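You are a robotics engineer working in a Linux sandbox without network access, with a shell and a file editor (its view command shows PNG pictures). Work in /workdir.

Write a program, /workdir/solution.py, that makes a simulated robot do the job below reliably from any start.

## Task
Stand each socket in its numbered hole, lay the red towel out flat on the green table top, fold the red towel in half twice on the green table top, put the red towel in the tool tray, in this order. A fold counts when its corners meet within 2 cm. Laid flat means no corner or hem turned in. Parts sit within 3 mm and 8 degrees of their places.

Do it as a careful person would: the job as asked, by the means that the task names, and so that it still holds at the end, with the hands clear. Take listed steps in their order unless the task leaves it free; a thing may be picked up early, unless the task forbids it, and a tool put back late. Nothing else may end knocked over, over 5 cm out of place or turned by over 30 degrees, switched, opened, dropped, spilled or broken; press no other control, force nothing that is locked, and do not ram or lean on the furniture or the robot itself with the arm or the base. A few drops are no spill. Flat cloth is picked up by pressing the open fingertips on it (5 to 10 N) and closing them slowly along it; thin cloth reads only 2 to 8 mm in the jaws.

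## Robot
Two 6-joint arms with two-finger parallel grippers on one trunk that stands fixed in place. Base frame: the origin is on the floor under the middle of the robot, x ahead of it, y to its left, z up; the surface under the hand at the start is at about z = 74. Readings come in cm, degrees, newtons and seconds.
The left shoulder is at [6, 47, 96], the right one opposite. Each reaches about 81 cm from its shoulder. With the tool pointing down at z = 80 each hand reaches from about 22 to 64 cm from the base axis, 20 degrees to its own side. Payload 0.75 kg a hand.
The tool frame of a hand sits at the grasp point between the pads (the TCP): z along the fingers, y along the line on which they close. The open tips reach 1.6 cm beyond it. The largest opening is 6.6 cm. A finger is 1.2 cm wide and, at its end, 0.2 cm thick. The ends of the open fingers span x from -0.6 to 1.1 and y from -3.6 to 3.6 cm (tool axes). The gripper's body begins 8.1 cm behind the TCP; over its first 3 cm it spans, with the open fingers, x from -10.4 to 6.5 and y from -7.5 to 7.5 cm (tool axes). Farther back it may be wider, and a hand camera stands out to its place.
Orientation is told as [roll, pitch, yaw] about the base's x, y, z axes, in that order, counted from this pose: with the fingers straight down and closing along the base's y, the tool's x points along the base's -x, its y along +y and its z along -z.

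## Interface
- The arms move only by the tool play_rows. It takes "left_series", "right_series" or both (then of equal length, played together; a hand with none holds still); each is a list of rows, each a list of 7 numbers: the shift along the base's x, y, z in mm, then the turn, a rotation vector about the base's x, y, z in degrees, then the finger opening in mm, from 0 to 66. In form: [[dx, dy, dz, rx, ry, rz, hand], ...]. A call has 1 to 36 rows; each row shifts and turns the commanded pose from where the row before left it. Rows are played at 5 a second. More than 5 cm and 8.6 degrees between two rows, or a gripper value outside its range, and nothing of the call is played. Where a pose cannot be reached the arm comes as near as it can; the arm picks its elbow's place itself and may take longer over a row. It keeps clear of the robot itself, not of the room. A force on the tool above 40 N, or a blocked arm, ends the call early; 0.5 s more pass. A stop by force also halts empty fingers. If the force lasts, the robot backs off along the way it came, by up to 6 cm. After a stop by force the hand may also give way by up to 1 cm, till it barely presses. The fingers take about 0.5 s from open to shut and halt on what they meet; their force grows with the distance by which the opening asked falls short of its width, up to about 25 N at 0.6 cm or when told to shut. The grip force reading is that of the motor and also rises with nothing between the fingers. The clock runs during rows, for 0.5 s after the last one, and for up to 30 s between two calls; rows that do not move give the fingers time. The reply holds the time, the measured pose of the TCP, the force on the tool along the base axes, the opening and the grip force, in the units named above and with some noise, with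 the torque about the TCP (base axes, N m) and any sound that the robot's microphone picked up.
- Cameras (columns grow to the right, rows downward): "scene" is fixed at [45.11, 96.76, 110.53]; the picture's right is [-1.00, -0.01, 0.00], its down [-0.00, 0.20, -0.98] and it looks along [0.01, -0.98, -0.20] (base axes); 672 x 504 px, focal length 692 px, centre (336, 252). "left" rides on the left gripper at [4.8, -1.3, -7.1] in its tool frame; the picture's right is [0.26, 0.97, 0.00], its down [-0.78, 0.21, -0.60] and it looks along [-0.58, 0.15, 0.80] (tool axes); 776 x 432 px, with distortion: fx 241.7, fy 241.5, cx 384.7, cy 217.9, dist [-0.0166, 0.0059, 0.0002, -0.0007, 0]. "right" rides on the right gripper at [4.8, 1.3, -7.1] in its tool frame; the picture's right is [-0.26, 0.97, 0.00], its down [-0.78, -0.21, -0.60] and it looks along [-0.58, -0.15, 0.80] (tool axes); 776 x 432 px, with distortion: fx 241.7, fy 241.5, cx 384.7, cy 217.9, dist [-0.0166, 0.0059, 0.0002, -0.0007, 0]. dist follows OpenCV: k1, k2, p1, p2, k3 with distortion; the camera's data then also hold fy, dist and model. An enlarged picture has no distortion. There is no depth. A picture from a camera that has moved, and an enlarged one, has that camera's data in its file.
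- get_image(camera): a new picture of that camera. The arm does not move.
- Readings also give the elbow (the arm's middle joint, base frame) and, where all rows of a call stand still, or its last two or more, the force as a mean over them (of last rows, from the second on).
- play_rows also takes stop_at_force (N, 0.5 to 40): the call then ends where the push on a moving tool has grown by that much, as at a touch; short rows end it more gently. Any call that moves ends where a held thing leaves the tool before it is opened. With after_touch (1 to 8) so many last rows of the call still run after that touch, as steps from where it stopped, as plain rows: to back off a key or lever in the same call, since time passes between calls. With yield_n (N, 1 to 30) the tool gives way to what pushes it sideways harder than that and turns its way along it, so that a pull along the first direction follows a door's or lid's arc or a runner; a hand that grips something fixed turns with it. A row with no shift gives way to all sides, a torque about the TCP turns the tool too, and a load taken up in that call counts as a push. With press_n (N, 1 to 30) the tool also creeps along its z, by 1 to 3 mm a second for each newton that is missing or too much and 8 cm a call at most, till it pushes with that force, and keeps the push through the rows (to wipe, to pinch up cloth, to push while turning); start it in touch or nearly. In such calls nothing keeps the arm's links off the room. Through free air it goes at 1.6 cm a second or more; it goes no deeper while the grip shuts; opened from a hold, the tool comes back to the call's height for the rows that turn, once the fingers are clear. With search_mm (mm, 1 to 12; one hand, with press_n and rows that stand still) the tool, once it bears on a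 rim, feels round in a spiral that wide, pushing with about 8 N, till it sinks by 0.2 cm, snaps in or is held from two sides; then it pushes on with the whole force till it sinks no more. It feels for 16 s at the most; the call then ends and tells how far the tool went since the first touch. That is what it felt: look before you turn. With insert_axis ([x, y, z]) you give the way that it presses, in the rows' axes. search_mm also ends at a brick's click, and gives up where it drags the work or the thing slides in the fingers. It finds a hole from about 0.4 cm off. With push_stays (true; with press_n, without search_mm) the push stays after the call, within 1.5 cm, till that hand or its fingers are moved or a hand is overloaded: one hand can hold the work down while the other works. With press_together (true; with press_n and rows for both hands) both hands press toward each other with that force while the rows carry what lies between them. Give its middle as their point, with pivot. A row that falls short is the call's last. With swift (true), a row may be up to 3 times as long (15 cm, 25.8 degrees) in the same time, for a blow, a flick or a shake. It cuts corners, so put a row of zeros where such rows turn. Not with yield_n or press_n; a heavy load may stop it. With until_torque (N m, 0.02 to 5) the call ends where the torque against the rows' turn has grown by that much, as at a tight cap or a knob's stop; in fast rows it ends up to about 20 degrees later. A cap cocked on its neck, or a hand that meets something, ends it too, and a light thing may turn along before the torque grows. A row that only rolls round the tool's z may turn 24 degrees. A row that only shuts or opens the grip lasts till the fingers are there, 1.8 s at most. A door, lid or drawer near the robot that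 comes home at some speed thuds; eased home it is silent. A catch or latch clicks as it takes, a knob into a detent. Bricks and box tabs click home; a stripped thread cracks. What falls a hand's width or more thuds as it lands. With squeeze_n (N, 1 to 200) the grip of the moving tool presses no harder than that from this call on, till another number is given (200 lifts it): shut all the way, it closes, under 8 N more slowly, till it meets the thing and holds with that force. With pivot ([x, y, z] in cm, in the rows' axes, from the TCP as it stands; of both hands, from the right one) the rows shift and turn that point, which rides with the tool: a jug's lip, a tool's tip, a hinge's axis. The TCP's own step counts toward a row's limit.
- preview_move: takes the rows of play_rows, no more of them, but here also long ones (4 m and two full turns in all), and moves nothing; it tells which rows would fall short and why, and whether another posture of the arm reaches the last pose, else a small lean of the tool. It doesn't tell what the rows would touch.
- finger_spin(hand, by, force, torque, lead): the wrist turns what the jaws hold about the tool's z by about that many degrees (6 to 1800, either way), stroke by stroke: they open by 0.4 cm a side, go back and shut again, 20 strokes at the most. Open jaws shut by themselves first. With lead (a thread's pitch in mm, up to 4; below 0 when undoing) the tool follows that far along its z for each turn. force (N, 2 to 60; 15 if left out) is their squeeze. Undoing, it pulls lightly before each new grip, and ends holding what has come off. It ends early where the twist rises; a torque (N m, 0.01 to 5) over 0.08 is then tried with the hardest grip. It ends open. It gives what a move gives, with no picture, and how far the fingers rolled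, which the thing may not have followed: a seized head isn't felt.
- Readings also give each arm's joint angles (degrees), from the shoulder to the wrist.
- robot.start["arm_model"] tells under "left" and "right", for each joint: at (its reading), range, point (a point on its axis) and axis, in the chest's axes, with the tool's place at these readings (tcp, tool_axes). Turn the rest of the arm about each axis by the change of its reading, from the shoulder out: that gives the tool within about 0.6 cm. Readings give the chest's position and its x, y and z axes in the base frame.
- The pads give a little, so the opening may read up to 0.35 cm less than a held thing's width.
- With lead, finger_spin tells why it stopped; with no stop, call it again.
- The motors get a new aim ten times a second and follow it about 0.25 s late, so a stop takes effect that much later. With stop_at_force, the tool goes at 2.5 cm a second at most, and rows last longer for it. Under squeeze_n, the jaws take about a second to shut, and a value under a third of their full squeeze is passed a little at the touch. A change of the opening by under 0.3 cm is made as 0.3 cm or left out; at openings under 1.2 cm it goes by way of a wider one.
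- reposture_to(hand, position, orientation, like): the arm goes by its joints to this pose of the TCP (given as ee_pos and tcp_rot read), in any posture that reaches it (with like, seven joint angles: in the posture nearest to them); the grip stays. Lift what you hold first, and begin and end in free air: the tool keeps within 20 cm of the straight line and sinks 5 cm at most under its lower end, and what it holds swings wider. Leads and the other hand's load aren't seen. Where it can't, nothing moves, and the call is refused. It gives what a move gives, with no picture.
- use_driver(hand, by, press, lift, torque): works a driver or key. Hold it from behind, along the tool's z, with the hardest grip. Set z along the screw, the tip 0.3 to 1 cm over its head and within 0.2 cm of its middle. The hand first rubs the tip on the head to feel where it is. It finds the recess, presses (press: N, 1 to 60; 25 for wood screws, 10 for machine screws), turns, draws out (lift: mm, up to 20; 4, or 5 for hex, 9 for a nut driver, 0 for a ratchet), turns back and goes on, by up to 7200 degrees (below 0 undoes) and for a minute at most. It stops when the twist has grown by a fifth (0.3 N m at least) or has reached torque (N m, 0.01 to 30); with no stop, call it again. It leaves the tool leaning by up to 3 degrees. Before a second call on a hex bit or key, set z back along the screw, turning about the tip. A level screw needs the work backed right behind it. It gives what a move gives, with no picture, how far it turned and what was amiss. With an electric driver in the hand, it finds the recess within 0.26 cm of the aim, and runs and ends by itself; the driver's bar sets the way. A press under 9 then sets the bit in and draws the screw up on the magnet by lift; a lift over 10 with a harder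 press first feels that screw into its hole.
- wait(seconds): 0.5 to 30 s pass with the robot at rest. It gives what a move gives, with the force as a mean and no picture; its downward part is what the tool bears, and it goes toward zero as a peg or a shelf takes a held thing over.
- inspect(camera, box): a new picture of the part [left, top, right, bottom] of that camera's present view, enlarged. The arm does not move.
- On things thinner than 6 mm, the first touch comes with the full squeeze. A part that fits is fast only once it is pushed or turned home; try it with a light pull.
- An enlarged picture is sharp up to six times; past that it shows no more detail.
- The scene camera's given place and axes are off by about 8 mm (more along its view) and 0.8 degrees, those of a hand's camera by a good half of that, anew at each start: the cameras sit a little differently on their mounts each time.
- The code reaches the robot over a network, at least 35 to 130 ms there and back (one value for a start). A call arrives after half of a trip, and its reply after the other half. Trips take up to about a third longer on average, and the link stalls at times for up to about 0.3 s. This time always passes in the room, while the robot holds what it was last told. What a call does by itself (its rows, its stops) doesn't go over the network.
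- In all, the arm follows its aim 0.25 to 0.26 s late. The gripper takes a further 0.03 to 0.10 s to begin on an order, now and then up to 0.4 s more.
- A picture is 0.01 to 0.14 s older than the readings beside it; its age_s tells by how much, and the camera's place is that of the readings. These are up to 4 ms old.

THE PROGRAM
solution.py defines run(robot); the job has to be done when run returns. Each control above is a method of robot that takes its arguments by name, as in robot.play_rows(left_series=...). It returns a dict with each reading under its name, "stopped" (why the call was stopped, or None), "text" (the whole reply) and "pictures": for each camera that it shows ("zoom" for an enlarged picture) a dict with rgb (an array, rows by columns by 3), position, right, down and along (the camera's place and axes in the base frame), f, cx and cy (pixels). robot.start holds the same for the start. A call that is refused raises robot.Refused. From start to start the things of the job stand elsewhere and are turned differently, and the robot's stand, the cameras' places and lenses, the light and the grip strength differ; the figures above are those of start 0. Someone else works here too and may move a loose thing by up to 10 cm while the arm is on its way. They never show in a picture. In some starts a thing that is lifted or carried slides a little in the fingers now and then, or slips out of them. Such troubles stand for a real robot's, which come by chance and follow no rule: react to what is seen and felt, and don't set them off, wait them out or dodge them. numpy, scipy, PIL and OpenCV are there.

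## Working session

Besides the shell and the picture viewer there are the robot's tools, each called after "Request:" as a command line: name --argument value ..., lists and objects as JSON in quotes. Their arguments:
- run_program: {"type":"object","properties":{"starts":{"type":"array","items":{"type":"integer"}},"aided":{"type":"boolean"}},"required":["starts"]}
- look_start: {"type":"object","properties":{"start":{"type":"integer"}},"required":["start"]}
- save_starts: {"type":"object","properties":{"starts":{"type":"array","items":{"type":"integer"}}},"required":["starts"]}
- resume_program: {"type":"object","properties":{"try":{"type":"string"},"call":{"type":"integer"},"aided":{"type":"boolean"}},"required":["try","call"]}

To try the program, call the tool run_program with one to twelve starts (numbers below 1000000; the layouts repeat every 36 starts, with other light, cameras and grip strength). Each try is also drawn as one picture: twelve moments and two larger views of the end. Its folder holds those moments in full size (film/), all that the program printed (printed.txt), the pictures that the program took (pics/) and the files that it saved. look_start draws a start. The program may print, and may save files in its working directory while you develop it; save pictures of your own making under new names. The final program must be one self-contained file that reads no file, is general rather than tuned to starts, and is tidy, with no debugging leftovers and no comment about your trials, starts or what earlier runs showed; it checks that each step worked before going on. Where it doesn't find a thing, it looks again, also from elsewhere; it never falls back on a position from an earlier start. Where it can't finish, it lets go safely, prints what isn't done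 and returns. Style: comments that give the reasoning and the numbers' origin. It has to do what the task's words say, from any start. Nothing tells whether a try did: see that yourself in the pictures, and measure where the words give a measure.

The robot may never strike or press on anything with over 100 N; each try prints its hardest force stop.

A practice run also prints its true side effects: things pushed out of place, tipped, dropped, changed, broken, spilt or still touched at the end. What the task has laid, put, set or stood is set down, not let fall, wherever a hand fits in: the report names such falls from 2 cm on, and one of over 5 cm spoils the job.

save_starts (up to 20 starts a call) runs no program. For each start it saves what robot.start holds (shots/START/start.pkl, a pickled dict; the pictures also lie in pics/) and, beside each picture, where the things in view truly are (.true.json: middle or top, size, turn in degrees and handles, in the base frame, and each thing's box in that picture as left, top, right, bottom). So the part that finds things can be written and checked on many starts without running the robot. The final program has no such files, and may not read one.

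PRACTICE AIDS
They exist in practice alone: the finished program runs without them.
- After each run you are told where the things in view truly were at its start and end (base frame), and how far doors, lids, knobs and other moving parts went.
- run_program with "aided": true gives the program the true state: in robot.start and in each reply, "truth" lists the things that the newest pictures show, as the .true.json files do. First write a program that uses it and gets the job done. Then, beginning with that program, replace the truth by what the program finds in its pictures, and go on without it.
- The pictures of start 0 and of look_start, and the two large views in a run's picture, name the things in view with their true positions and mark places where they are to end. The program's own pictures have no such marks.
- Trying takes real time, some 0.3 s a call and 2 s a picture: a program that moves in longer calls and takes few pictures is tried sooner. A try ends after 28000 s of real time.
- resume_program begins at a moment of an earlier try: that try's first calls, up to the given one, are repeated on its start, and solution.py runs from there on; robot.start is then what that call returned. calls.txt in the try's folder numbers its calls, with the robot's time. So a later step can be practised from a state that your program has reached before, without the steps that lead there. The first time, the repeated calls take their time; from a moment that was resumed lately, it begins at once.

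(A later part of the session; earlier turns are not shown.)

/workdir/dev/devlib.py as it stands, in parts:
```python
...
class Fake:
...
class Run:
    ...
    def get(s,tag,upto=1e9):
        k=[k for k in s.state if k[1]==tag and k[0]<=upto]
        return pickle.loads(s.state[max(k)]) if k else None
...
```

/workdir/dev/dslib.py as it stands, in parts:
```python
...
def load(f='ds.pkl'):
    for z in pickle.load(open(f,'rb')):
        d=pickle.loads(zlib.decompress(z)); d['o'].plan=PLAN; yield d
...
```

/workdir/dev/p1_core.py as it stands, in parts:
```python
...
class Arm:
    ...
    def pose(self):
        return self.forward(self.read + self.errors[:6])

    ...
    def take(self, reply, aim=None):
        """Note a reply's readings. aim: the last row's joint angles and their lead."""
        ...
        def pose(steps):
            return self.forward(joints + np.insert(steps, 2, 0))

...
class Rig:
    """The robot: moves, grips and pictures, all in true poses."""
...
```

```bash
cd /workdir/dev && cat hooks.py | head -60; cat t_bite.py; grep -n -A14 "STOW True" ../runs/042_start140/notes.txt | cut -c1-260 | head -60
```

```text
from p1_core import *  # dev

import pickle, time, os, sys, traceback
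np.set_printoptions(precision=2, suppress=True, linewidth=220)
LOG = []; T0 = time.time(); CLOCK = [0.0, 0]; TRUTH = {}
def note(*a):
    a = ['%.2f' % x if isinstance(x, (float, np.floating)) else x for x in a]
    with open('notes.txt', 'a') as f: print('[c%d t%.0f w%.0f]' % (CLOCK[1], CLOCK[0], time.time() - T0), *a, file=f)
class Recorder:
    def __init__(s, robot):
        s.robot = robot; s.start = robot.start; s.Refused = robot.Refused; s.last = robot.start
        LOG.append(('start', {}, robot.start))
        for t in robot.start.get('truth', []): TRUTH[t['name']] = t
    def __getattr__(s, name):
        def call(**k):
            r = getattr(s.robot, name)(**k); CLOCK[1] += 1
            if 't' in r: CLOCK[0] = r['t']
            if 'left_ee_pos' in r: s.last = r
            for t in r.get('truth', []): TRUTH[t['name']] = t
            q = dict(r)
            if r.get('pictures'): q['pictures'] = {c: {d: e for d, e in p.items() if d != 'rgb'} for c, p in r['pictures'].items()}
            LOG.append((name, k, q))
            if r.get('stopped'): note('STOPPED', r['stopped'])
            for key in r:
                if 'out of reach' in key or 'sound' in key: note('KEY', key, r[key])
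            return r
        return call
def tw(tag):
    t = TRUTH.get('red towel')
    if not t: return None
    if tag: note(tag, *[(k, v) if k not in ('own_corners', 'lies_open', 'top_z') else v for k, v in t.items() if k not in ('name', 'box', 'corners', 'centre')])
    return np.array(t['own_corners'])
STATE = {}
def keep(tag, thing):
    STATE[(CLOCK[1], tag)] = pickle.dumps(thing)
def dump():
    pickle.dump(LOG, open('log.pkl', 'wb')); pickle.dump(STATE, open('state.pkl', 'wb'))
def harness(job):
    def run(robot):
        try: job(Recorder(robot))
        except Exception: note(traceback.format_exc()); print(traceback.format_exc()[-600:])
        dump(); print('calls', CLOCK[1], 't', CLOCK[0], 'wall %.0f' % (time.time() - T0))
    return run
def label(place):
    c = tw(None)
    if c is None: return None
    d = np.linalg.norm(c[:, :2] - place, axis=1)
    return int(d.argmin()) if d.min() < 2.5 else None
def meet(tag):
    c = tw(None)
    if c is None: return
    z = c[:, 2]; c = c[:, :2]
    note('MEET', tag, 'a', c[0] - c[1], c[3] - c[2], 'b', c[0] - c[3], c[1] - c[2], 'max', np.linalg.norm(c[:, None] - c, axis=-1).max(), 'z', z)
# details of edge bites: python3 t_bite.py '028_*' FOLD2|STOW
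import sys,glob,os,re
from devlib import *
import p1_core as C
np.set_printoptions(precision=2,suppress=True,linewidth=220)
for p in sorted(glob.glob('/workdir/runs/'+sys.argv[1])):
    L=open(p+'/notes.txt').read().split('\n'); idx=[i for i,l in enumerate(L) if sys.argv[2]+' True' in l][:int(os.environ.get('N',1))]
    if not idx: continue
    log=pickle.load(open(p+'/log.pkl','rb')); state=pickle.load(open(p+'/state.pkl','rb'))
    st=pickle.loads([v for k,v in state.items() if k[1]=='start'][0]); rig=C.Rig(Fake(st))
    for a,x in zip(rig.arms,pickle.loads([v for k,v in state.items() if k[1]=='errors'][-1])): a.errors=x
    for i in idx:
        c0=int(re.match(r'\[c(\d+)',L[i]).group(1)); ks=sorted(k for k in state if k[1]=='gripright' and k[0]>c0)
        if not ks: continue
        g=pickle.loads(state[ks[0]]); print(os.path.basename(p),'place',g['place'],'before',g['before'][np.argsort(g['before'][:,1])[:2]].ravel(), 'bite',[l.split()[4] for l in L[i:i+6] if 'BITE' in l])
        for c in range(g['call']-1,ks[0][0]+1):
            r=log[c][2]
            if 'right_ee_pos' not in r: continue
            rig.right.take(r); pl,ax=rig.right.pose(); o=rig.right.opening
            t=[pl+ax@[0,s*o/2,1.6] for s in(-1,1)]; t.sort(key=lambda q:q[1])
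            print('   c',c,'outer',t[0]-[0,0,74],'inner',t[1]-[0,0,74],'roll %.1f'%(np.degrees(np.arcsin(abs(ax[2,1])))),'pitch %.1f'%np.degrees(ax[0,2]),'open %.2f'%o,'F',np.array(r['right_wrist_force']))
197:[c351 t532 w1499] STOW True [ 40.7  -45.7    1.57] [ 37.31 -12.97]
198-[c359 t543 w1531] pinch ('right', -3, 0, 0.73, 0.31, 33.8) 4.00 [(0.48, 3.4), (0.31, 33.8)]
199-[c359 t543 w1531] pinched 76.80 [[31.3, -10.6, 76.1], [30.8, -10.5, 75.3], [30.8, -10.9, 75.4], [31.2, -10.9, 74.1]] 0.25
200-[c361 t545 w1541] BAND 1.00 0.31
201-[c361 t545 w1541] lifted 81.80 [[30.4, -10.3, 81.3], [30.1, -11.0, 80.5], [30.0, -11.1, 80.3], [30.2, -13.2, 74.1]] 0.25
202-[c361 t545 w1542] LAY BACK
203-[c364 t550 w1557] left 75.70 [[30.1, -13.4, 74.6], [29.8, -13.4, 74.4], [29.7, -13.9, 74.3], [29.9, -13.4, 74.1]] 0.26
204-[c372 t561 w1573] find_tray [ 40.7  -45.7    1.57] 1.23
205-[c372 t561 w1573] MEET stow a [0.3 0. ] [0.2 0.5] b [0.2 0. ] [0.1 0.5] max 0.64 z [74.6 74.4 74.3 74.1]
206-[c378 t569 w1587] OUTLINE area 289 middle [37.69 -3.9 ] [14.85 14.75] [19.74 19.46] 0.38 2
207-[c378 t569 w1587] seen 75.70 [[30.1, -13.4, 74.6], [29.8, -13.4, 74.4], [29.7, -13.9, 74.3], [29.9, -13.4, 74.1]] 0.26
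208:[c378 t569 w1587] STOW True [ 40.7  -45.7    1.57] [ 36.98 -13.66]
209-[c385 t579 w1615] pinch ('right', -4, 0, 0.31, 0.31, 33.2) 4.00 [(0.31, 33.2)]
210-[c385 t579 w1615] pinched 77.50 [[31.2, -10.9, 77.5], [30.7, -11.4, 76.6], [31.0, -11.7, 76.8], [30.3, -11.8, 74.1]] 0.26
211-[c387 t581 w1627] BAND 1.00 0.31
212-[c387 t581 w1627] lifted 83.10 [[31.1, -8.7, 83.1], [30.7, -9.9, 82.5], [31.1, -10.1, 82.8], [29.6, -13.7, 74.1]] 0.25
213-[c387 t581 w1627] LAY BACK
214-[c390 t586 w1643] left 75.70 [[29.7, -14.0, 74.6], [29.6, -14.2, 74.4], [29.8, -14.7, 74.4], [29.4, -13.8, 74.1]] 0.26
215-[c398 t597 w1659] find_tray [ 40.7  -45.7    1.57] 1.23
216-[c398 t597 w1659] MEET stow a [0.1 0.2] [-0.4  0.9] b [ 0.3 -0.2] [-0.2  0.5] max 0.98 z [74.6 74.4 74.4 74.1]
217-[c404 t605 w1673] OUTLINE area 289 middle [37.51 -4.58] [14.93 14.61] [19.7  19.44] 0.34 2
218-[c404 t605 w1673] seen 75.70 [[29.7, -14.0, 74.6], [29.6, -14.2, 74.4], [29.8, -14.7, 74.4], [29.4, -13.8, 74.1]] 0.26
219:[c404 t605 w1673] STOW True [ 40.7  -45.7    1.57] [ 36.75 -14.34]
220-[c412 t617 w1702] pinch ('right', -4, 0, 0.45, 0.31, 33.2) 4.00 [(0.42, 3.8), (0.31, 33.2)]
221-[c412 t617 w1702] pinched 78.20 [[31.7, -10.9, 78.2], [30.7, -11.4, 77.0], [31.3, -11.7, 77.2], [30.0, -11.6, 74.1]] 0.24
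222-[c414 t619 w1712] BAND 1.00 0.31
223-[c414 t619 w1712] lifted 83.20 [[31.3, -10.1, 83.2], [30.4, -10.1, 82.4], [31.3, -10.6, 82.7], [28.9, -14.0, 74.1]] 0.24
224-[c415 t626 w1752] STOWED [ 40.49 -53.82  76.4 ] 0.31
225-[c416 t626 w1753] down 80.00 [[35.4, -53.3, 80.0], [33.5, -54.3, 78.7], [34.4, -54.5, 78.9], [35.7, -43.3, 74.5]] 0.24
226-[c418 t630 w1765] left 77.20 [[34.2, -56.8, 74.8], [32.8, -56.0, 74.6], [33.5, -56.5, 74.5], [35.7, -43.3, 74.5]] 0.25
227-[c426 t640 w1780] find_tray [ 40.7  -45.7    1.57] 0.81
228-[c426 t640 w1781] MEET stow a [ 1.4 -0.8] [ 2.2 13.2] b [ -1.5 -13.5] [-0.7  0.5] max 13.58 z [74.8 74.6 74.5 74.5]
229-[c426 t640 w1781] OUTLINE area 300 middle [ 40.23 -46.35] [15.3  14.31] [20.66 20.28] 1.21 beyond -2.85 None
```

```bash
cd /workdir/dev && N=1 python3 t_bite.py '042_*' STOW 2>&1 | cut -c1-170
```

```text
042_start132 place [ 37.54 -10.44] before [ 30.2 -12.   74.1  30.3 -11.9  74.9] bite []
   c 348 outer [ 37.59 -12.65   1.21] inner [37.45 -8.49  1.94] roll 10.0 pitch -0.2 open 4.22 F [0.8 2.5 2.4]
   c 349 outer [ 37.59 -12.56   0.13] inner [37.42 -8.38  0.89] roll 10.2 pitch -0.4 open 4.25 F [-4.3 -4.5  8.9]
   c 350 outer [38.05 -8.41  0.88] inner [38.03 -7.88  0.98] roll 11.2 pitch 0.4 open 0.54 F [-4.6 -6.2 14.7]
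   c 351 outer [37.84 -8.04  1.16] inner [37.82 -7.68  1.24] roll 11.3 pitch 0.4 open 0.37 F [ 1.7  2.  -0.8]
042_start133 place [ 37.3  -10.13] before [ 29.9 -11.1  74.3  30.1 -11.   74.5] bite []
   c 433 outer [ 37.27 -12.21   1.35] inner [37.28 -8.08  2.09] roll 10.2 pitch 0.2 open 4.19 F [0.8 1.2 2.1]
   c 434 outer [ 37.25 -12.16   0.06] inner [37.27 -8.01  0.81] roll 10.2 pitch -0.1 open 4.22 F [-8.6 -7.7  8.5]
   c 435 outer [37.74 -8.26  0.59] inner [37.74 -7.59  0.72] roll 10.8 pitch 0.5 open 0.68 F [-3.3 -6.4  9.9]
   c 436 outer [37.77 -8.06  1.03] inner [37.77 -7.57  1.12] roll 10.9 pitch 0.6 open 0.50 F [-0.1 -0.1 -0.6]
   c 437 outer [37.8  -7.84  1.31] inner [37.8  -7.54  1.37] roll 11.2 pitch 0.6 open 0.31 F [1.3 1.2 0.3]
042_start135 place [ 37.86 -10.26] before [ 30.5 -11.   74.1  30.3 -10.9  74.4] bite []
   c 353 outer [ 37.93 -12.24   0.99] inner [37.94 -8.12  1.73] roll 10.2 pitch -0.1 open 4.19 F [1.3 1.7 3.2]
   c 354 outer [ 37.78 -12.48   0.04] inner [37.8  -8.35  0.76] roll 9.9 pitch -0.2 open 4.19 F [ 2.1 -0.6  7.9]
   c 355 outer [37.82 -8.28  0.87] inner [37.82 -7.89  0.94] roll 10.6 pitch 0.4 open 0.40 F [-4.3 -5.9  9.6]
   c 356 outer [37.76 -8.25  1.15] inner [37.76 -7.85  1.22] roll 10.4 pitch 0.3 open 0.40 F [ 1.9  0.9 -3.1]
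042_start137 place [ 36.98 -11.9 ] before [ 30.  -13.1  74.3  29.7 -12.6  74.2] bite []
   c 366 outer [ 36.94 -14.04   1.22] inner [36.93 -9.91  1.93] roll 9.8 pitch -0.1 open 4.19 F [-0.3  0.3  1.4]
   c 367 outer [ 36.84 -14.02   0.05] inner [36.84 -9.87  0.79] roll 10.1 pitch -0.5 open 4.22 F [-0.7 -1.  11.9]
   c 368 outer [ 37.48 -10.07   0.61] inner [37.48 -9.37  0.74] roll 10.9 pitch 0.5 open 0.71 F [-2.9 -5.4 13.2]
   c 369 outer [37.42 -9.71  1.18] inner [37.42 -9.32  1.25] roll 11.2 pitch 0.5 open 0.40 F [ 0.3  1.4 -1.3]
   c 370 outer [37.4  -9.64  1.26] inner [37.4  -9.33  1.32] roll 11.2 pitch 0.7 open 0.31 F [ 4.1  4.6 -1.3]
042_start138 place [38.18 -7.56] before [31.4 -9.3 74.4 32.1 -9.  75.2] bite []
   c 303 outer [38.19 -9.61  1.27] inner [37.88 -5.49  2.02] roll 10.3 pitch -0.8 open 4.20 F [0.6 0.7 1.6]
   c 304 outer [38.27 -9.64  0.02] inner [37.95 -5.48  0.75] roll 9.9 pitch -1.0 open 4.23 F [-8.4 -7.8  8.3]
   c 305 outer [38.64 -5.75  0.48] inner [38.61 -5.27  0.57] roll 10.5 pitch -0.2 open 0.49 F [-4.1 -6.9  8.6]
   c 306 outer [38.38 -5.44  0.93] inner [38.36 -5.12  0.99] roll 10.4 pitch -0.2 open 0.32 F [ 1.5  1.7 -2.6]
042_start140 place [ 37.4  -11.61] before [ 30.  -13.   74.3  30.4 -12.8  74.1] bite []
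   c 355 outer [ 37.17 -13.83   1.13] inner [37.46 -9.7   1.85] roll 10.0 pitch 0.5 open 4.20 F [-0.2  0.5  2.1]
   c 356 outer [ 37.31 -13.75  -0.05] inner [37.57 -9.59  0.67] roll 9.9 pitch 0.5 open 4.23 F [-5.5 -5.8  5.3]
   c 357 outer [38.01 -9.79  0.51] inner [38.05 -9.08  0.65] roll 10.7 pitch 1.1 open 0.73 F [-5.3 -6.2  9.1]
   c 358 outer [37.93 -9.48  0.96] inner [37.96 -9.01  1.05] roll 10.8 pitch 1.2 open 0.48 F [-0.1 -0.6 -2. ]
   c 359 outer [37.95 -9.34  1.08] inner [37.97 -9.04  1.14] roll 10.8 pitch 1.3 open 0.31 F [ 1.4  1.9 -2.7]
042_start143 place [ 37.98 -10.81] before [ 31.  -11.5  74.3  30.6 -11.3  74.3] bite []
   c 246 outer [ 37.95 -12.88   1.1 ] inner [37.99 -8.75  1.83] roll 10.0 pitch -0.0 open 4.20 F [-3.8 -3.1  2.8]
   c 247 outer [ 38.09 -12.89   0.11] inner [38.08 -8.74  0.86] roll 10.3 pitch -0.2 open 4.22 F [-4.2 -3.4  5.5]
   c 248 outer [38.48 -8.65  1.06] inner [38.48 -8.27  1.14] roll 11.3 pitch 0.8 open 0.39 F [-3.7 -5.8 13.7]
   c 249 outer [38.35 -8.72  1.21] inner [38.35 -8.34  1.28] roll 10.9 pitch 0.4 open 0.38 F [ 1.  -0.2 -0.9]
```

```bash
cd /workdir/dev && cat mkres.py rb.sh e27.py
```

```text
"""usage: mkres.py RUN:CALL ...  -> res.py, with what a resumed program needs of the earlier try."""
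from devlib import *
import sys, base64, p1_core as C
out={}
for a in sys.argv[1:]:
    n,c=a.split(':'); c=int(c); r=Run(n)
    base=r.get('resumed') or {}
    off=base.get('call',0)
    st=pickle.loads([v for k,v in r.state.items() if k[1]=='start'][0])
    rig=C.Rig(Fake(st)); last=None
    for name,k,rep in r.log[:c-off+1]:
        if 'left_ee_pos' in rep:
            last=rep
            for arm in rig.arms: arm.take(rep)
    e=r.get('errors')
    txt=open(r.d+'/notes.txt').read()
    wall,front=[float(x) for x in [l for l in txt.splitlines() if '] wall' in l][0].split()[-2:]]
    small=dict(st); small['pictures']={c_:dict(p,rgb=p['rgb'][::8,::8].copy()) for c_,p in st['pictures'].items()}; small.pop('truth',None); small.pop('text',None)
    extra={t:r.get(t,c-off) for t in ('tray',)}
    assert r.log[c-off][0]=='play_rows', r.log[c-off][0]
    out[tuple(np.round(last['left_ee_pos'][:2]+last['right_ee_pos'][:2],1))+(round(last['t']),)]=dict(start=small,errors=e,wall=wall,front=front,call=c,name=n,balance=[a.balance for a in rig.arms],truth=r.truth[c-off],**extra)
    print(a,last['t'],r.truth[c-off]['red towel']['own_corners'])
open('res.py','w').write('''
import base64, zlib
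RESUME = pickle.loads(zlib.decompress(base64.b64decode(%r)))
def resumed(robot):
    now = robot.start
    key = min(RESUME, key=lambda k: abs(k[4] - now['t']) + norm(np.array(k[:4]) - (now['left_ee_pos'][:2] + now['right_ee_pos'][:2])))
    s = RESUME[key]; robot.start = s['start']; keep('start', s['start']); keep('errors', s['errors']); keep('resumed', dict(call=s['call']))
    for k, v in s['truth'].items(): TRUTH.setdefault(k, v)
    rig = Rig(robot); rig.wall, rig.front = s['wall'], s['front']; note('RESUMED', s['name'], s['call']); note('wall', rig.wall, rig.front)
    for arm, e, b in zip(rig.arms, s['errors'], s['balance']):
        arm.errors, arm.balance = e, b; arm.read = np.array(now[arm.name + '_joint angles'])[MOVING_JOINTS] * DEG * arm.signs; arm.take(now)
        arm.asked = 0.0 if arm.opening < 1.5 else arm.opening
    rig.saved = s
    return rig
'''%base64.b64encode(__import__('zlib').compress(pickle.dumps(out))).decode())
#!/bin/bash
# rb.sh eNN.py 'python line'  : resume build with an extra line
cd /workdir/dev; echo "$2" > var.py; ./build.sh p1_core.py p2_vision.py p3_sockets.py p4_towel.py hooks.py res.py var.py $1
from p4_towel import *  # dev
from hooks import *  # dev

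def job(robot):
    rig = resumed(robot); arm = rig.left
    t = Towel(rig, np.array([40, -48, 1.57]), np.array([71, -38.2, 1.7, 76.6, 0, 0]))
    t.look(-2); meet('before')
    for width, roll, clamp, force in V:
        ends, normal = t.outline.side((0, 1)); edge = ends.mean(0)
        grips = t.edge_grips(arm, edge, normal, width, roll * DEG, clamp); grip, = grips
        t.hover(grips, t.outline)
        if t.pinch(grips, force):
            t.carry(grips, [[grip.holding_at(arm.tip(), 2.5), grip.holding_at(edge - 2 * normal, 5.5)]], speed=7, rest=1)
            rig.look(arm); tw('up')
            t.carry(grips, [[grip.holding_at(edge + 2 * normal, 5.5), grip.holding_at(edge + 5 * normal, 1.8)]], speed=7, rest=1)
            rig.look(arm); tw('down')
        t.let_go(grips)
        t.look(5); meet('after')
        if not t.outline.is_quarter(2): break
    print(V); print(''.join(l.split('] ', 1)[1][:150].rstrip() + '\n' for l in open('notes.txt') if l.split()[3] in ('MEET', 'pinch', 'pinched', 'STOPPED', 'OUTLINE')))

run = harness(job)
```

```bash
cd /workdir/dev && for s in 133 137 138 140 134 142; do echo == $s; grep -E "FOLD2|STOW True|BAND|LAY BACK|\] pinch \('(left|right)', -?[0-9]+, [0-9]+, [0-9.]+, [0-9.]+, [0-9.]+\) 4|lifted|BITE" ../runs/042_start$s/notes.txt | sed -e 's/ w[0-9]*\]/]/' | cut -c1-150 | head -19; done
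```

```text
== 133
[c405 t593] FOLD2 True [37.72 27.14] [ 37.33 -12.63]
[c412 t604] pinch ('left', 0, 0, 0.62, 0.22, 32.9) 4.00 [(0.22, 32.9)]
[c416 t613] BITE 1.65 tip [37.33 28.2  75.45] seen [ 37.58 -10.  ] was [ 37.33 -12.63]
[c418 t615] BAND 0.00 0.22
[c418 t615] lifted 84.10 [[30.1, -9.7, 74.4], [30.4, -9.0, 74.1], [30.9, 27.2, 82.8], [30.3, 26.6, 82.8]] 0.46
[c429 t635] STOW True [ 38.   -48.7    1.52] [ 37.3 -11.5]
[c437 t646] pinch ('right', 0, 0, 0.68, 0.31, 33.2) 4.00 [(0.5, 8.4), (0.31, 33.2)]
[c439 t648] BAND 1.00 0.31
[c439 t648] lifted 82.00 [[29.4, -8.6, 80.1], [29.2, -10.5, 74.1], [30.6, -7.2, 82.0], [29.7, -8.6, 81.1]] 0.24
[c439 t648] LAY BACK
[c456 t673] STOW True [ 38.   -48.7    1.52] [ 36.23 -13.63]
[c464 t684] pinch ('right', -6, 0, 0.34, 0.31, 33.6) 4.00 [(0.34, 5.6), (0.31, 33.6)]
[c466 t686] BAND 1.00 0.31
[c466 t686] lifted 83.80 [[29.5, -9.4, 82.2], [27.8, -12.2, 74.1], [30.3, -9.0, 83.8], [29.4, -9.8, 83.2]] 0.24
[c466 t686] LAY BACK
[c483 t710] STOW True [ 38.   -48.7    1.52] [ 34.83 -15.85]
[c490 t721] pinch ('right', -10, 0, 0.31, 0.31, 32.7) 4.00 [(0.31, 32.7)]
[c492 t722] BAND 1.00 0.31
[c492 t722] lifted 83.50 [[29.2, -11.1, 82.4], [26.3, -13.5, 74.1], [30.1, -12.1, 83.5], [29.3, -11.6, 83.2]] 0.24
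== 137
[c338 t521] FOLD2 True [37.65 26.6 ] [ 37.09 -12.8 ]
[c345 t532] pinch ('left', 0, 0, 0.62, 0.25, 30.1) 4.00 [(0.25, 30.1)]
[c349 t541] BITE 1.57 tip [37.21 27.74 75.68] seen [ 37.68 -10.16] was [ 37.09 -12.8 ]
[c351 t543] BAND 0.00 0.25
[c351 t543] lifted 84.50 [[30.5, 25.2, 83.6], [30.2, 24.2, 84.5], [30.3, -10.1, 74.5], [30.6, -9.6, 74.1]] 0.46
[c362 t562] STOW True [ 39.5  -47.5    1.57] [ 36.99 -13.27]
[c370 t574] pinch ('right', 0, 0, 0.71, 0.31, 29.4) 4.00 [(0.4, 11.1), (0.31, 29.4)]
[c372 t576] BAND 1.00 0.31
[c372 t576] lifted 81.60 [[30.4, -9.9, 81.5], [30.5, -12.2, 80.2], [29.7, -11.7, 79.5], [30.0, -13.1, 74.1]] 0.25
[c372 t576] LAY BACK
[c389 t600] STOW True [ 39.5  -47.5    1.57] [ 36.59 -14.29]
[c396 t610] pinch ('right', -2, 0, 0.34, 0.34, 29.8) 4.00 [(0.34, 29.8)]
[c398 t612] BAND 1.00 0.34
[c398 t612] lifted 82.50 [[30.8, -9.8, 82.5], [30.5, -13.0, 81.5], [30.9, -14.7, 78.7], [30.3, -15.1, 74.1]] 0.24
[c398 t612] LAY BACK
[c415 t637] STOW True [ 39.5  -47.5    1.57] [ 36.23 -16.12]
[c423 t648] pinch ('right', 0, 0, 0.47, 0.37, 30.1) 4.00 [(0.43, 6.9), (0.37, 30.1)]
[c425 t650] BAND 0.00 0.37
[c425 t650] lifted 83.70 [[31.0, -10.1, 83.7], [30.7, -14.6, 81.1], [31.2, -15.6, 80.6], [31.4, -16.4, 78.5]] 0.21
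== 138
[c252 t353] FOLD2 True [36.91 26.82] [ 36.74 -12.64]
[c260 t365] pinch ('left', 0, 0, 0.77, 0.24, 32.0) 4.00 [(0.45, 7.1), (0.24, 32.0)]
[c264 t373] BITE 3.18 tip [36.45 27.73 75.7 ] seen [37.58 -8.65] was [ 36.74 -12.64]
[c264 t373] LAY BACK
[c274 t386] FOLD2 True [36.81 30.66] [37.12 -8.66]
[c282 t397] pinch ('left', 0, 0, 0.42, 0.28, 32.3) 4.00 [(0.38, 8.6), (0.28, 32.3)]
[c286 t405] BITE 1.87 tip [36.52 31.52 75.82] seen [37.87 -5.99] was [37.12 -8.66]
[c288 t407] BAND 0.00 0.24
[c288 t407] lifted 85.10 [[30.8, -5.6, 74.3], [31.1, -5.5, 74.1], [31.3, 31.1, 82.1], [31.1, 31.1, 82.2]] 0.46
[c299 t426] STOW True [ 40.1  -48.1    1.57] [38.28 -8.92]
[c306 t436] pinch ('right', 4, 0, 0.49, 0.32, 31.9) 4.00 [(0.32, 31.9)]
[c308 t438] BAND 1.00 0.32
[c308 t438] lifted 82.90 [[31.7, -6.1, 81.9], [30.8, -9.2, 74.1], [32.5, -2.9, 82.8], [31.4, -6.3, 82.9]] 0.24
[c308 t438] LAY BACK
[c325 t462] STOW True [ 40.1  -48.1    1.57] [ 37.36 -10.52]
[c332 t473] pinch ('right', 1, 0, 0.45, 0.28, 32.2) 4.00 [(0.28, 32.2)]
[c334 t475] BAND 1.00 0.28
[c334 t475] lifted 83.00 [[32.0, -6.6, 82.4], [29.9, -11.0, 74.1], [31.7, -4.0, 81.8], [31.3, -5.9, 83.0]] 0.24
[c334 t475] LAY BACK
== 140
[c327 t491] FOLD2 True [37.02 26.6 ] [ 37.3 -12.8]
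[c334 t502] pinch ('left', 0, 0, 0.62, 0.39, 15.4) 4.00 [(0.39, 15.4)]
[c338 t510] BITE 1.40 tip [36.69 27.47 75.56] seen [ 37.23 -10.59] was [ 37.3 -12.8]
[c340 t512] BAND 0.00 0.20
[c340 t512] lifted 83.70 [[30.5, 24.0, 83.4], [30.2, 23.5, 83.6], [30.1, -11.2, 74.4], [30.5, -11.0, 74.1]] 0.46
[c351 t532] STOW True [ 40.7  -45.7    1.57] [ 37.31 -12.97]
[c359 t543] pinch ('right', -3, 0, 0.73, 0.31, 33.8) 4.00 [(0.48, 3.4), (0.31, 33.8)]
[c361 t545] BAND 1.00 0.31
[c361 t545] lifted 81.80 [[30.4, -10.3, 81.3], [30.1, -11.0, 80.5], [30.0, -11.1, 80.3], [30.2, -13.2, 74.1]] 0.25
[c361 t545] LAY BACK
[c378 t569] STOW True [ 40.7  -45.7    1.57] [ 36.98 -13.66]
[c385 t579] pinch ('right', -4, 0, 0.31, 0.31, 33.2) 4.00 [(0.31, 33.2)]
[c387 t581] BAND 1.00 0.31
[c387 t581] lifted 83.10 [[31.1, -8.7, 83.1], [30.7, -9.9, 82.5], [31.1, -10.1, 82.8], [29.6, -13.7, 74.1]] 0.25
[c387 t581] LAY BACK
[c404 t605] STOW True [ 40.7  -45.7    1.57] [ 36.75 -14.34]
[c412 t617] pinch ('right', -4, 0, 0.45, 0.31, 33.2) 4.00 [(0.42, 3.8), (0.31, 33.2)]
[c414 t619] BAND 1.00 0.31
[c414 t619] lifted 83.20 [[31.3, -10.1, 83.2], [30.4, -10.1, 82.4], [31.3, -10.6, 82.7], [28.9, -14.0, 74.1]] 0.24
== 134
[c174 t243] pinch ('right', 6, 0, 0.22, 0.22, 33.1) 4.00 [(0.22, 33.1)]
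[c321 t498] FOLD2 True [37.65 26.61] [ 37.52 -12.78]
[c328 t509] pinch ('left', 0, 0, 0.43, 0.13, 33.2) 4.00 [(0.13, 33.2)]
[c332 t518] BITE 1.47 tip [37.21 27.59 75.73] seen [ 37.79 -10.4 ] was [ 37.52 -12.78]
[c334 t520] BAND 1.00 0.13
[c334 t520] lifted 83.60 [[30.3, -11.0, 74.3], [30.6, -10.6, 74.1], [29.3, 28.7, 74.1], [31.7, 25.8, 81.0]] 0.51
[c334 t520] LAY BACK
[c344 t534] FOLD2 True [36.47 28.97] [ 37.51 -10.38]
[c351 t545] pinch ('left', 1, 0, 0.18, 0.16, 32.7) 4.00 [(0.16, 32.7)]
[c355 t555] BITE 1.54 tip [36.19 29.87 76.06] seen [37.7  -8.04] was [ 37.51 -10.38]
[c357 t557] BAND 1.00 0.16
[c357 t557] lifted 84.70 [[30.3, -8.7, 74.3], [30.5, -8.2, 74.1], [29.2, 31.0, 74.1], [31.4, 28.9, 81.3]] 0.50
[c357 t557] LAY BACK
[c367 t571] FOLD2 True [36.3  31.23] [37.42 -8.19]
[c374 t582] pinch ('left', 1, 0, 0.45, 0.2, 33.5) 4.00 [(0.2, 33.5)]
[c378 t592] BITE 2.90 tip [35.9  32.34 75.83] seen [37.37 -4.22] was [37.42 -8.19]
[c378 t592] LAY BACK
[c461 t732] pinch ('right', 10, 0, 0.22, 0.22, 32.9) 4.00 [(0.22, 32.9)]
== 142
[c354 t532] FOLD2 True [37.21 26.66] [ 37.36 -12.7 ]
[c361 t542] pinch ('left', 0, 0, 0.35, 0.16, 32.1) 4.00 [(0.16, 32.1)]
[c365 t551] BITE 1.28 tip [36.7  27.68 75.48] seen [ 37.56 -10.45] was [ 37.36 -12.7 ]
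[c367 t553] BAND 1.00 0.16
[c367 t553] lifted 84.20 [[30.2, -9.6, 74.1], [30.7, -10.2, 74.1], [30.1, 29.2, 74.1], [32.8, 26.9, 80.7]] 0.48
[c367 t553] LAY BACK
[c377 t566] FOLD2 True [37.06 29.4 ] [ 37.28 -10.2 ]
[c384 t576] pinch ('left', 0, 0, 0.16, 0.16, 31.8) 4.00 [(0.16, 31.8)]
[c388 t585] BITE 1.78 tip [36.9  30.18 76.06] seen [37.85 -7.73] was [ 37.28 -10.2 ]
[c390 t587] BAND 1.00 0.16
[c390 t587] lifted 84.40 [[30.4, -7.0, 74.1], [30.9, -7.5, 74.1], [29.4, 31.7, 74.1], [32.8, 29.7, 80.0]] 0.49
[c390 t587] LAY BACK
[c400 t600] FOLD2 True [36.68 32.05] [37.61 -7.64]
[c408 t612] pinch ('left', 1, 0, 0.66, 0.23, 30.8) 4.00 [(0.43, 4.2), (0.23, 30.8)]
[c412 t621] BITE 3.26 tip [36.36 32.83 75.65] seen [37.57 -3.73] was [37.61 -7.64]
[c412 t621] LAY BACK
[c539 t826] pinch ('right', 6, 0, 0.35, 0.27, 32.3) 4.00 [(0.35, 3.8), (0.27, 32.3)]
```

```bash
cd /workdir/dev && cat > t_bite2.py <<'E'
# edge bites in one line each: python3 t_bite2.py '042_*' FOLD2|STOW
import sys,glob,os,re
from devlib import *
import p1_core as C
np.set_printoptions(precision=2,suppress=True,linewidth=220)
for p in sorted(glob.glob('/workdir/runs/'+sys.argv[1])):
    L=open(p+'/notes.txt').read().split('\n'); idx=[i for i,l in enumerate(L) if sys.argv[2]+' True' in l][:int(os.environ.get('N',3))]
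    if not idx: continue
    log=pickle.load(open(p+'/log.pkl','rb')); state=pickle.load(open(p+'/state.pkl','rb'))
    st=pickle.loads([v for k,v in state.items() if k[1]=='start'][0]); rig=C.Rig(Fake(st))
    for a,x in zip(rig.arms,pickle.loads([v for k,v in state.items() if k[1]=='errors'][-1])): a.errors=x
    for i in idx:
        c0=int(re.match(r'\[c(\d+)',L[i]).group(1)); ks=sorted(k for k in state if k[1].startswith('grip') and k[0]>c0)
        if not ks: continue
        g=pickle.loads(state[ks[0]]); arm=getattr(rig,g['arm']); s=np.sign(-g['gather'][1])
        b=g['before']; k=np.argsort(-s*b[:,1])[:2 if sys.argv[2]=='FOLD2' else 4]; k=k[np.argsort(b[k,2])]
        out=''
        for c in (g['call'],g['call']+1):
            r=log[c][2]; arm.take(r); pl,ax=arm.pose(); o=arm.opening
            t=[pl+ax@[0,q*o/2,1.6] for q in(-1,1)]; t.sort(key=lambda q:-s*q[1])
            if c==g['call']: y0=t[0][1]
            out+='| z %.2f %.2f o %.2f yo %.2f F %s '%(t[0][2]-74,t[1][2]-74,o,s*(t[0][1]-y0),np.round(r[g['arm']+'_wrist_force']).astype(int)[1:])
        band=[l.split()[4:6] for l in L[i:i+7] if 'BAND' in l]
        print(os.path.basename(p)[9:],'hems',s*(b[k,1]-y0),'z',b[k,2]-74,'moved',s*(g['corners'][k,1]-b[k,1]),out,band)
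E
python3 t_bite2.py '042_*' FOLD2; python3 t_bite2.py '042_*' STOW
```

```text
132 hems [-0.89 -1.09] z [0.1 0.2] moved [-1.2 -1.4] | z 0.03 0.77 o 4.18 yo 0.00 F [-1  9] | z 0.36 0.44 o 0.44 yo -4.09 F [ 3 12]  [['0.00', '0.20']]
133 hems [ 0.12 -0.98] z [0.1 0.3] moved [-0.9 -0.4] | z 0.06 0.80 o 4.22 yo 0.00 F [4 9] | z 0.34 0.45 o 0.62 yo -3.86 F [4 8]  [['0.00', '0.22']]
134 hems [-0.6 -1.5] z [0.1 0.3] moved [-1.6 -1.6] | z 0.19 0.91 o 4.19 yo 0.00 F [0 2] | z 0.11 0.19 o 0.43 yo -3.88 F [2 5]  [['1.00', '0.13']]
134 hems [-1.  -1.6] z [0.1 0.3] moved [-1.4 -1.4] | z -0.05 0.68 o 4.19 yo 0.00 F [0 4] | z 0.11 0.14 o 0.18 yo -4.13 F [4 7]  [['1.00', '0.16']]
134 hems [-1.13 -1.73] z [0.1 0.3] moved [-0.7 -0.6] | z -0.03 0.68 o 4.18 yo 0.00 F [1 7] | z 0.07 0.16 o 0.45 yo -4.08 F [3 6]  []
135 hems [-0.39 -0.29] z [0.6 0.8] moved [0. 0.] | z 0.19 0.91 o 4.22 yo 0.00 F [ 7 16] | z 0.20 0.40 o 1.22 yo -1.18 F [-1  3]  [['0.00', '0.23']]
137 hems [-0.28 -0.68] z [0.1 0.7] moved [-1.1 -1.1] | z 0.04 0.75 o 4.19 yo 0.00 F [1 4] | z 0.46 0.57 o 0.62 yo -4.17 F [4 8]  [['0.00', '0.25']]
138 hems [-0.26 -0.66] z [0.1 0.1] moved [-1.7 -1.8] | z 0.08 0.80 o 4.20 yo 0.00 F [4 8] | z 0.19 0.33 o 0.77 yo -3.65 F [3 7]  []
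138 hems [-0.56 -0.66] z [0.1 0.3] moved [-2.4 -2.2] | z 0.06 0.81 o 4.20 yo 0.00 F [3 6] | z 0.22 0.29 o 0.42 yo -3.67 F [3 7]  [['0.00', '0.24']]
140 hems [-1.37 -1.57] z [0.6 0.8] moved [-1.2 -1.3] | z -0.03 0.69 o 4.20 yo 0.00 F [1 9] | z 0.31 0.42 o 0.62 yo -3.77 F [ 4 10]  [['0.00', '0.20']]
141 hems [ 0.2 -0.3] z [0.1 0.6] moved [-2.8 -2.2] | z 0.03 0.78 o 4.18 yo 0.00 F [3 9] | z 0.21 0.37 o 0.93 yo -3.44 F [ 4 10]  [['0.00', '0.26']]
142 hems [-0.33 -0.33] z [0.1 0.2] moved [-1.3 -1.6] | z 0.06 0.79 o 4.25 yo 0.00 F [ 6 11] | z 0.41 0.47 o 0.35 yo -4.13 F [ 5 10]  [['1.00', '0.16']]
142 hems [-0.85 -1.15] z [0.1 0.3] moved [-1.1 -1.1] | z 0.07 0.80 o 4.17 yo 0.00 F [3 6] | z 0.24 0.26 o 0.16 yo -4.01 F [5 8]  [['1.00', '0.16']]
142 hems [-1.02 -1.52] z [0.1 0.3] moved [-0.4 -1. ] | z 0.06 0.77 o 4.13 yo 0.00 F [-1  7] | z 0.25 0.36 o 0.66 yo -3.73 F [4 7]  []
143 hems [-0.25 -0.85] z [0.1 0.3] moved [-1.2 -0.8] | z 0.06 0.81 o 4.22 yo 0.00 F [3 7] | z 0.38 0.49 o 0.61 yo -3.70 F [4 9]  [['0.00', '0.21']]
132 hems [-0.56 -0.76 -1.76 -0.66] z [0.1 0.7 0.8 0.9] moved [-0.7 -1.9 -1.  -2.1] | z 0.13 0.89 o 4.25 yo -0.00 F [-4  9] | z 0.88 0.98 o 0.54 yo -4.15 F [-6 15]  [['0.00', '0.37']]
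133 hems [-1.76 -1.06 -1.16 -1.66] z [0.1 0.3 0.5 1.2] moved [-2.  -2.2 -1.8 -2.4] | z 0.06 0.81 o 4.22 yo -0.00 F [-8  8] | z 0.59 0.72 o 0.68 yo -3.91 F [-6 10]  [['1.00', '0.31']]
133 hems [-3.48 -2.18 -1.68 -1.58] z [0.1 0.2 0.3 0.9] moved [-0.7 -1.6 -1.5 -2.3] | z 0.05 0.79 o 4.22 yo -0.00 F [-4  7] | z 0.38 0.44 o 0.34 yo -3.83 F [-5  8]  [['1.00', '0.31']]
133 hems [-4.34 -2.14 -2.84 -2.04] z [0.1 0.2 0.3 1. ] moved [-1.2 -1.7 -1.7 -1.4] | z 0.03 0.77 o 4.25 yo -0.00 F [-8  9] | z 0.59 0.65 o 0.31 yo -4.16 F [-4 10]  [['1.00', '0.31']]
135 hems [-1.48 -1.68 -1.58 -2.58] z [0.1 0.3 0.4 0.9] moved [-1.1 -1.5 -1.4 -1.1] | z 0.04 0.76 o 4.19 yo -0.00 F [-1  8] | z 0.87 0.94 o 0.40 yo -4.20 F [-6 10]  [['0.00', '0.40']]
137 hems [-1.82 -1.42 -0.92 -1.82] z [0.1 0.2 0.3 1.1] moved [-1.3 -1.2 -1.5 -2.5] | z 0.05 0.79 o 4.22 yo -0.00 F [-1 12] | z 0.61 0.74 o 0.71 yo -3.95 F [-5 13]  [['1.00', '0.31']]
137 hems [-2.06 -1.36 -1.16 -1.96] z [0.1 0.3 0.4 1.3] moved [-0.6 -0.6 -1.2 -4.6] | z 0.06 0.76 o 4.22 yo -0.00 F [-3  8] | z 0.46 0.53 o 0.34 yo -4.36 F [-5  8]  [['1.00', '0.34']]
137 hems [-1.51 -0.81 -0.51 -1.71] z [0.1 0.4 0.5 2. ] moved [-0.2 -0.8 -1.6 -3.6] | z 0.06 0.79 o 4.25 yo -0.00 F [-5  8] | z 0.36 0.45 o 0.47 yo -3.86 F [-6 10]  [['0.00', '0.37']]
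138 hems [-1.04 -0.94 -0.34 -0.64] z [0.1 0.2 0.4 1.2] moved [-1.4 -1.6 -1.7 -6.1] | z 0.02 0.75 o 4.23 yo -0.00 F [-8  8] | z 0.48 0.57 o 0.49 yo -3.88 F [-7  9]  [['1.00', '0.32']]
138 hems [-1.64 -1.14 -0.54 -0.34] z [0.1 0.2 0.4 0.5] moved [-1.2 -2.4 -2.8 -7. ] | z 0.01 0.72 o 4.23 yo -0.00 F [-4 10] | z 0.32 0.40 o 0.45 yo -3.99 F [-7  9]  [['1.00', '0.28']]
138 hems [-1.95 -1.05 -0.55 -0.35] z [0.1 0.2 0.5 0.5] moved [-2.1 -2.1 -1.9 -2.6] | z 0.00 0.75 o 4.17 yo -0.00 F [-7  8] | z 0.58 0.64 o 0.32 yo -4.12 F [-3 15]  [['1.00', '0.32']]
140 hems [-0.95 -0.75 -1.25 -1.15] z [0.1 0.3 0.4 0.9] moved [-1.9 -2.1 -2.  -2. ] | z -0.05 0.67 o 4.23 yo -0.00 F [-6  5] | z 0.51 0.65 o 0.73 yo -3.96 F [-6  9]  [['1.00', '0.31']]
140 hems [-1.17 -0.67 -1.17 -1.17] z [0.1 0.3 0.4 0.6] moved [-1.6 -2.2 -2.  -2.5] | z -0.04 0.66 o 4.23 yo -0.00 F [-7  6] | z 0.28 0.34 o 0.31 yo -4.14 F [-6  8]  [['1.00', '0.31']]
140 hems [-1.43 -0.53 -1.03 -1.23] z [0.1 0.4 0.4 0.6] moved [-2.2 -3.  -2.8 -3.1] | z -0.03 0.68 o 4.20 yo -0.00 F [-2 10] | z 0.30 0.38 o 0.45 yo -4.07 F [-6  8]  [['1.00', '0.31']]
143 hems [-1.69 -1.39 -1.59 -2.29] z [0.1 0.3 0.3 1.2] moved [-0.7 -1.1 -1.  -1.2] | z 0.11 0.86 o 4.22 yo -0.00 F [-3  6] | z 1.06 1.14 o 0.39 yo -4.24 F [-6 14]  [['0.00', '0.38']]
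```

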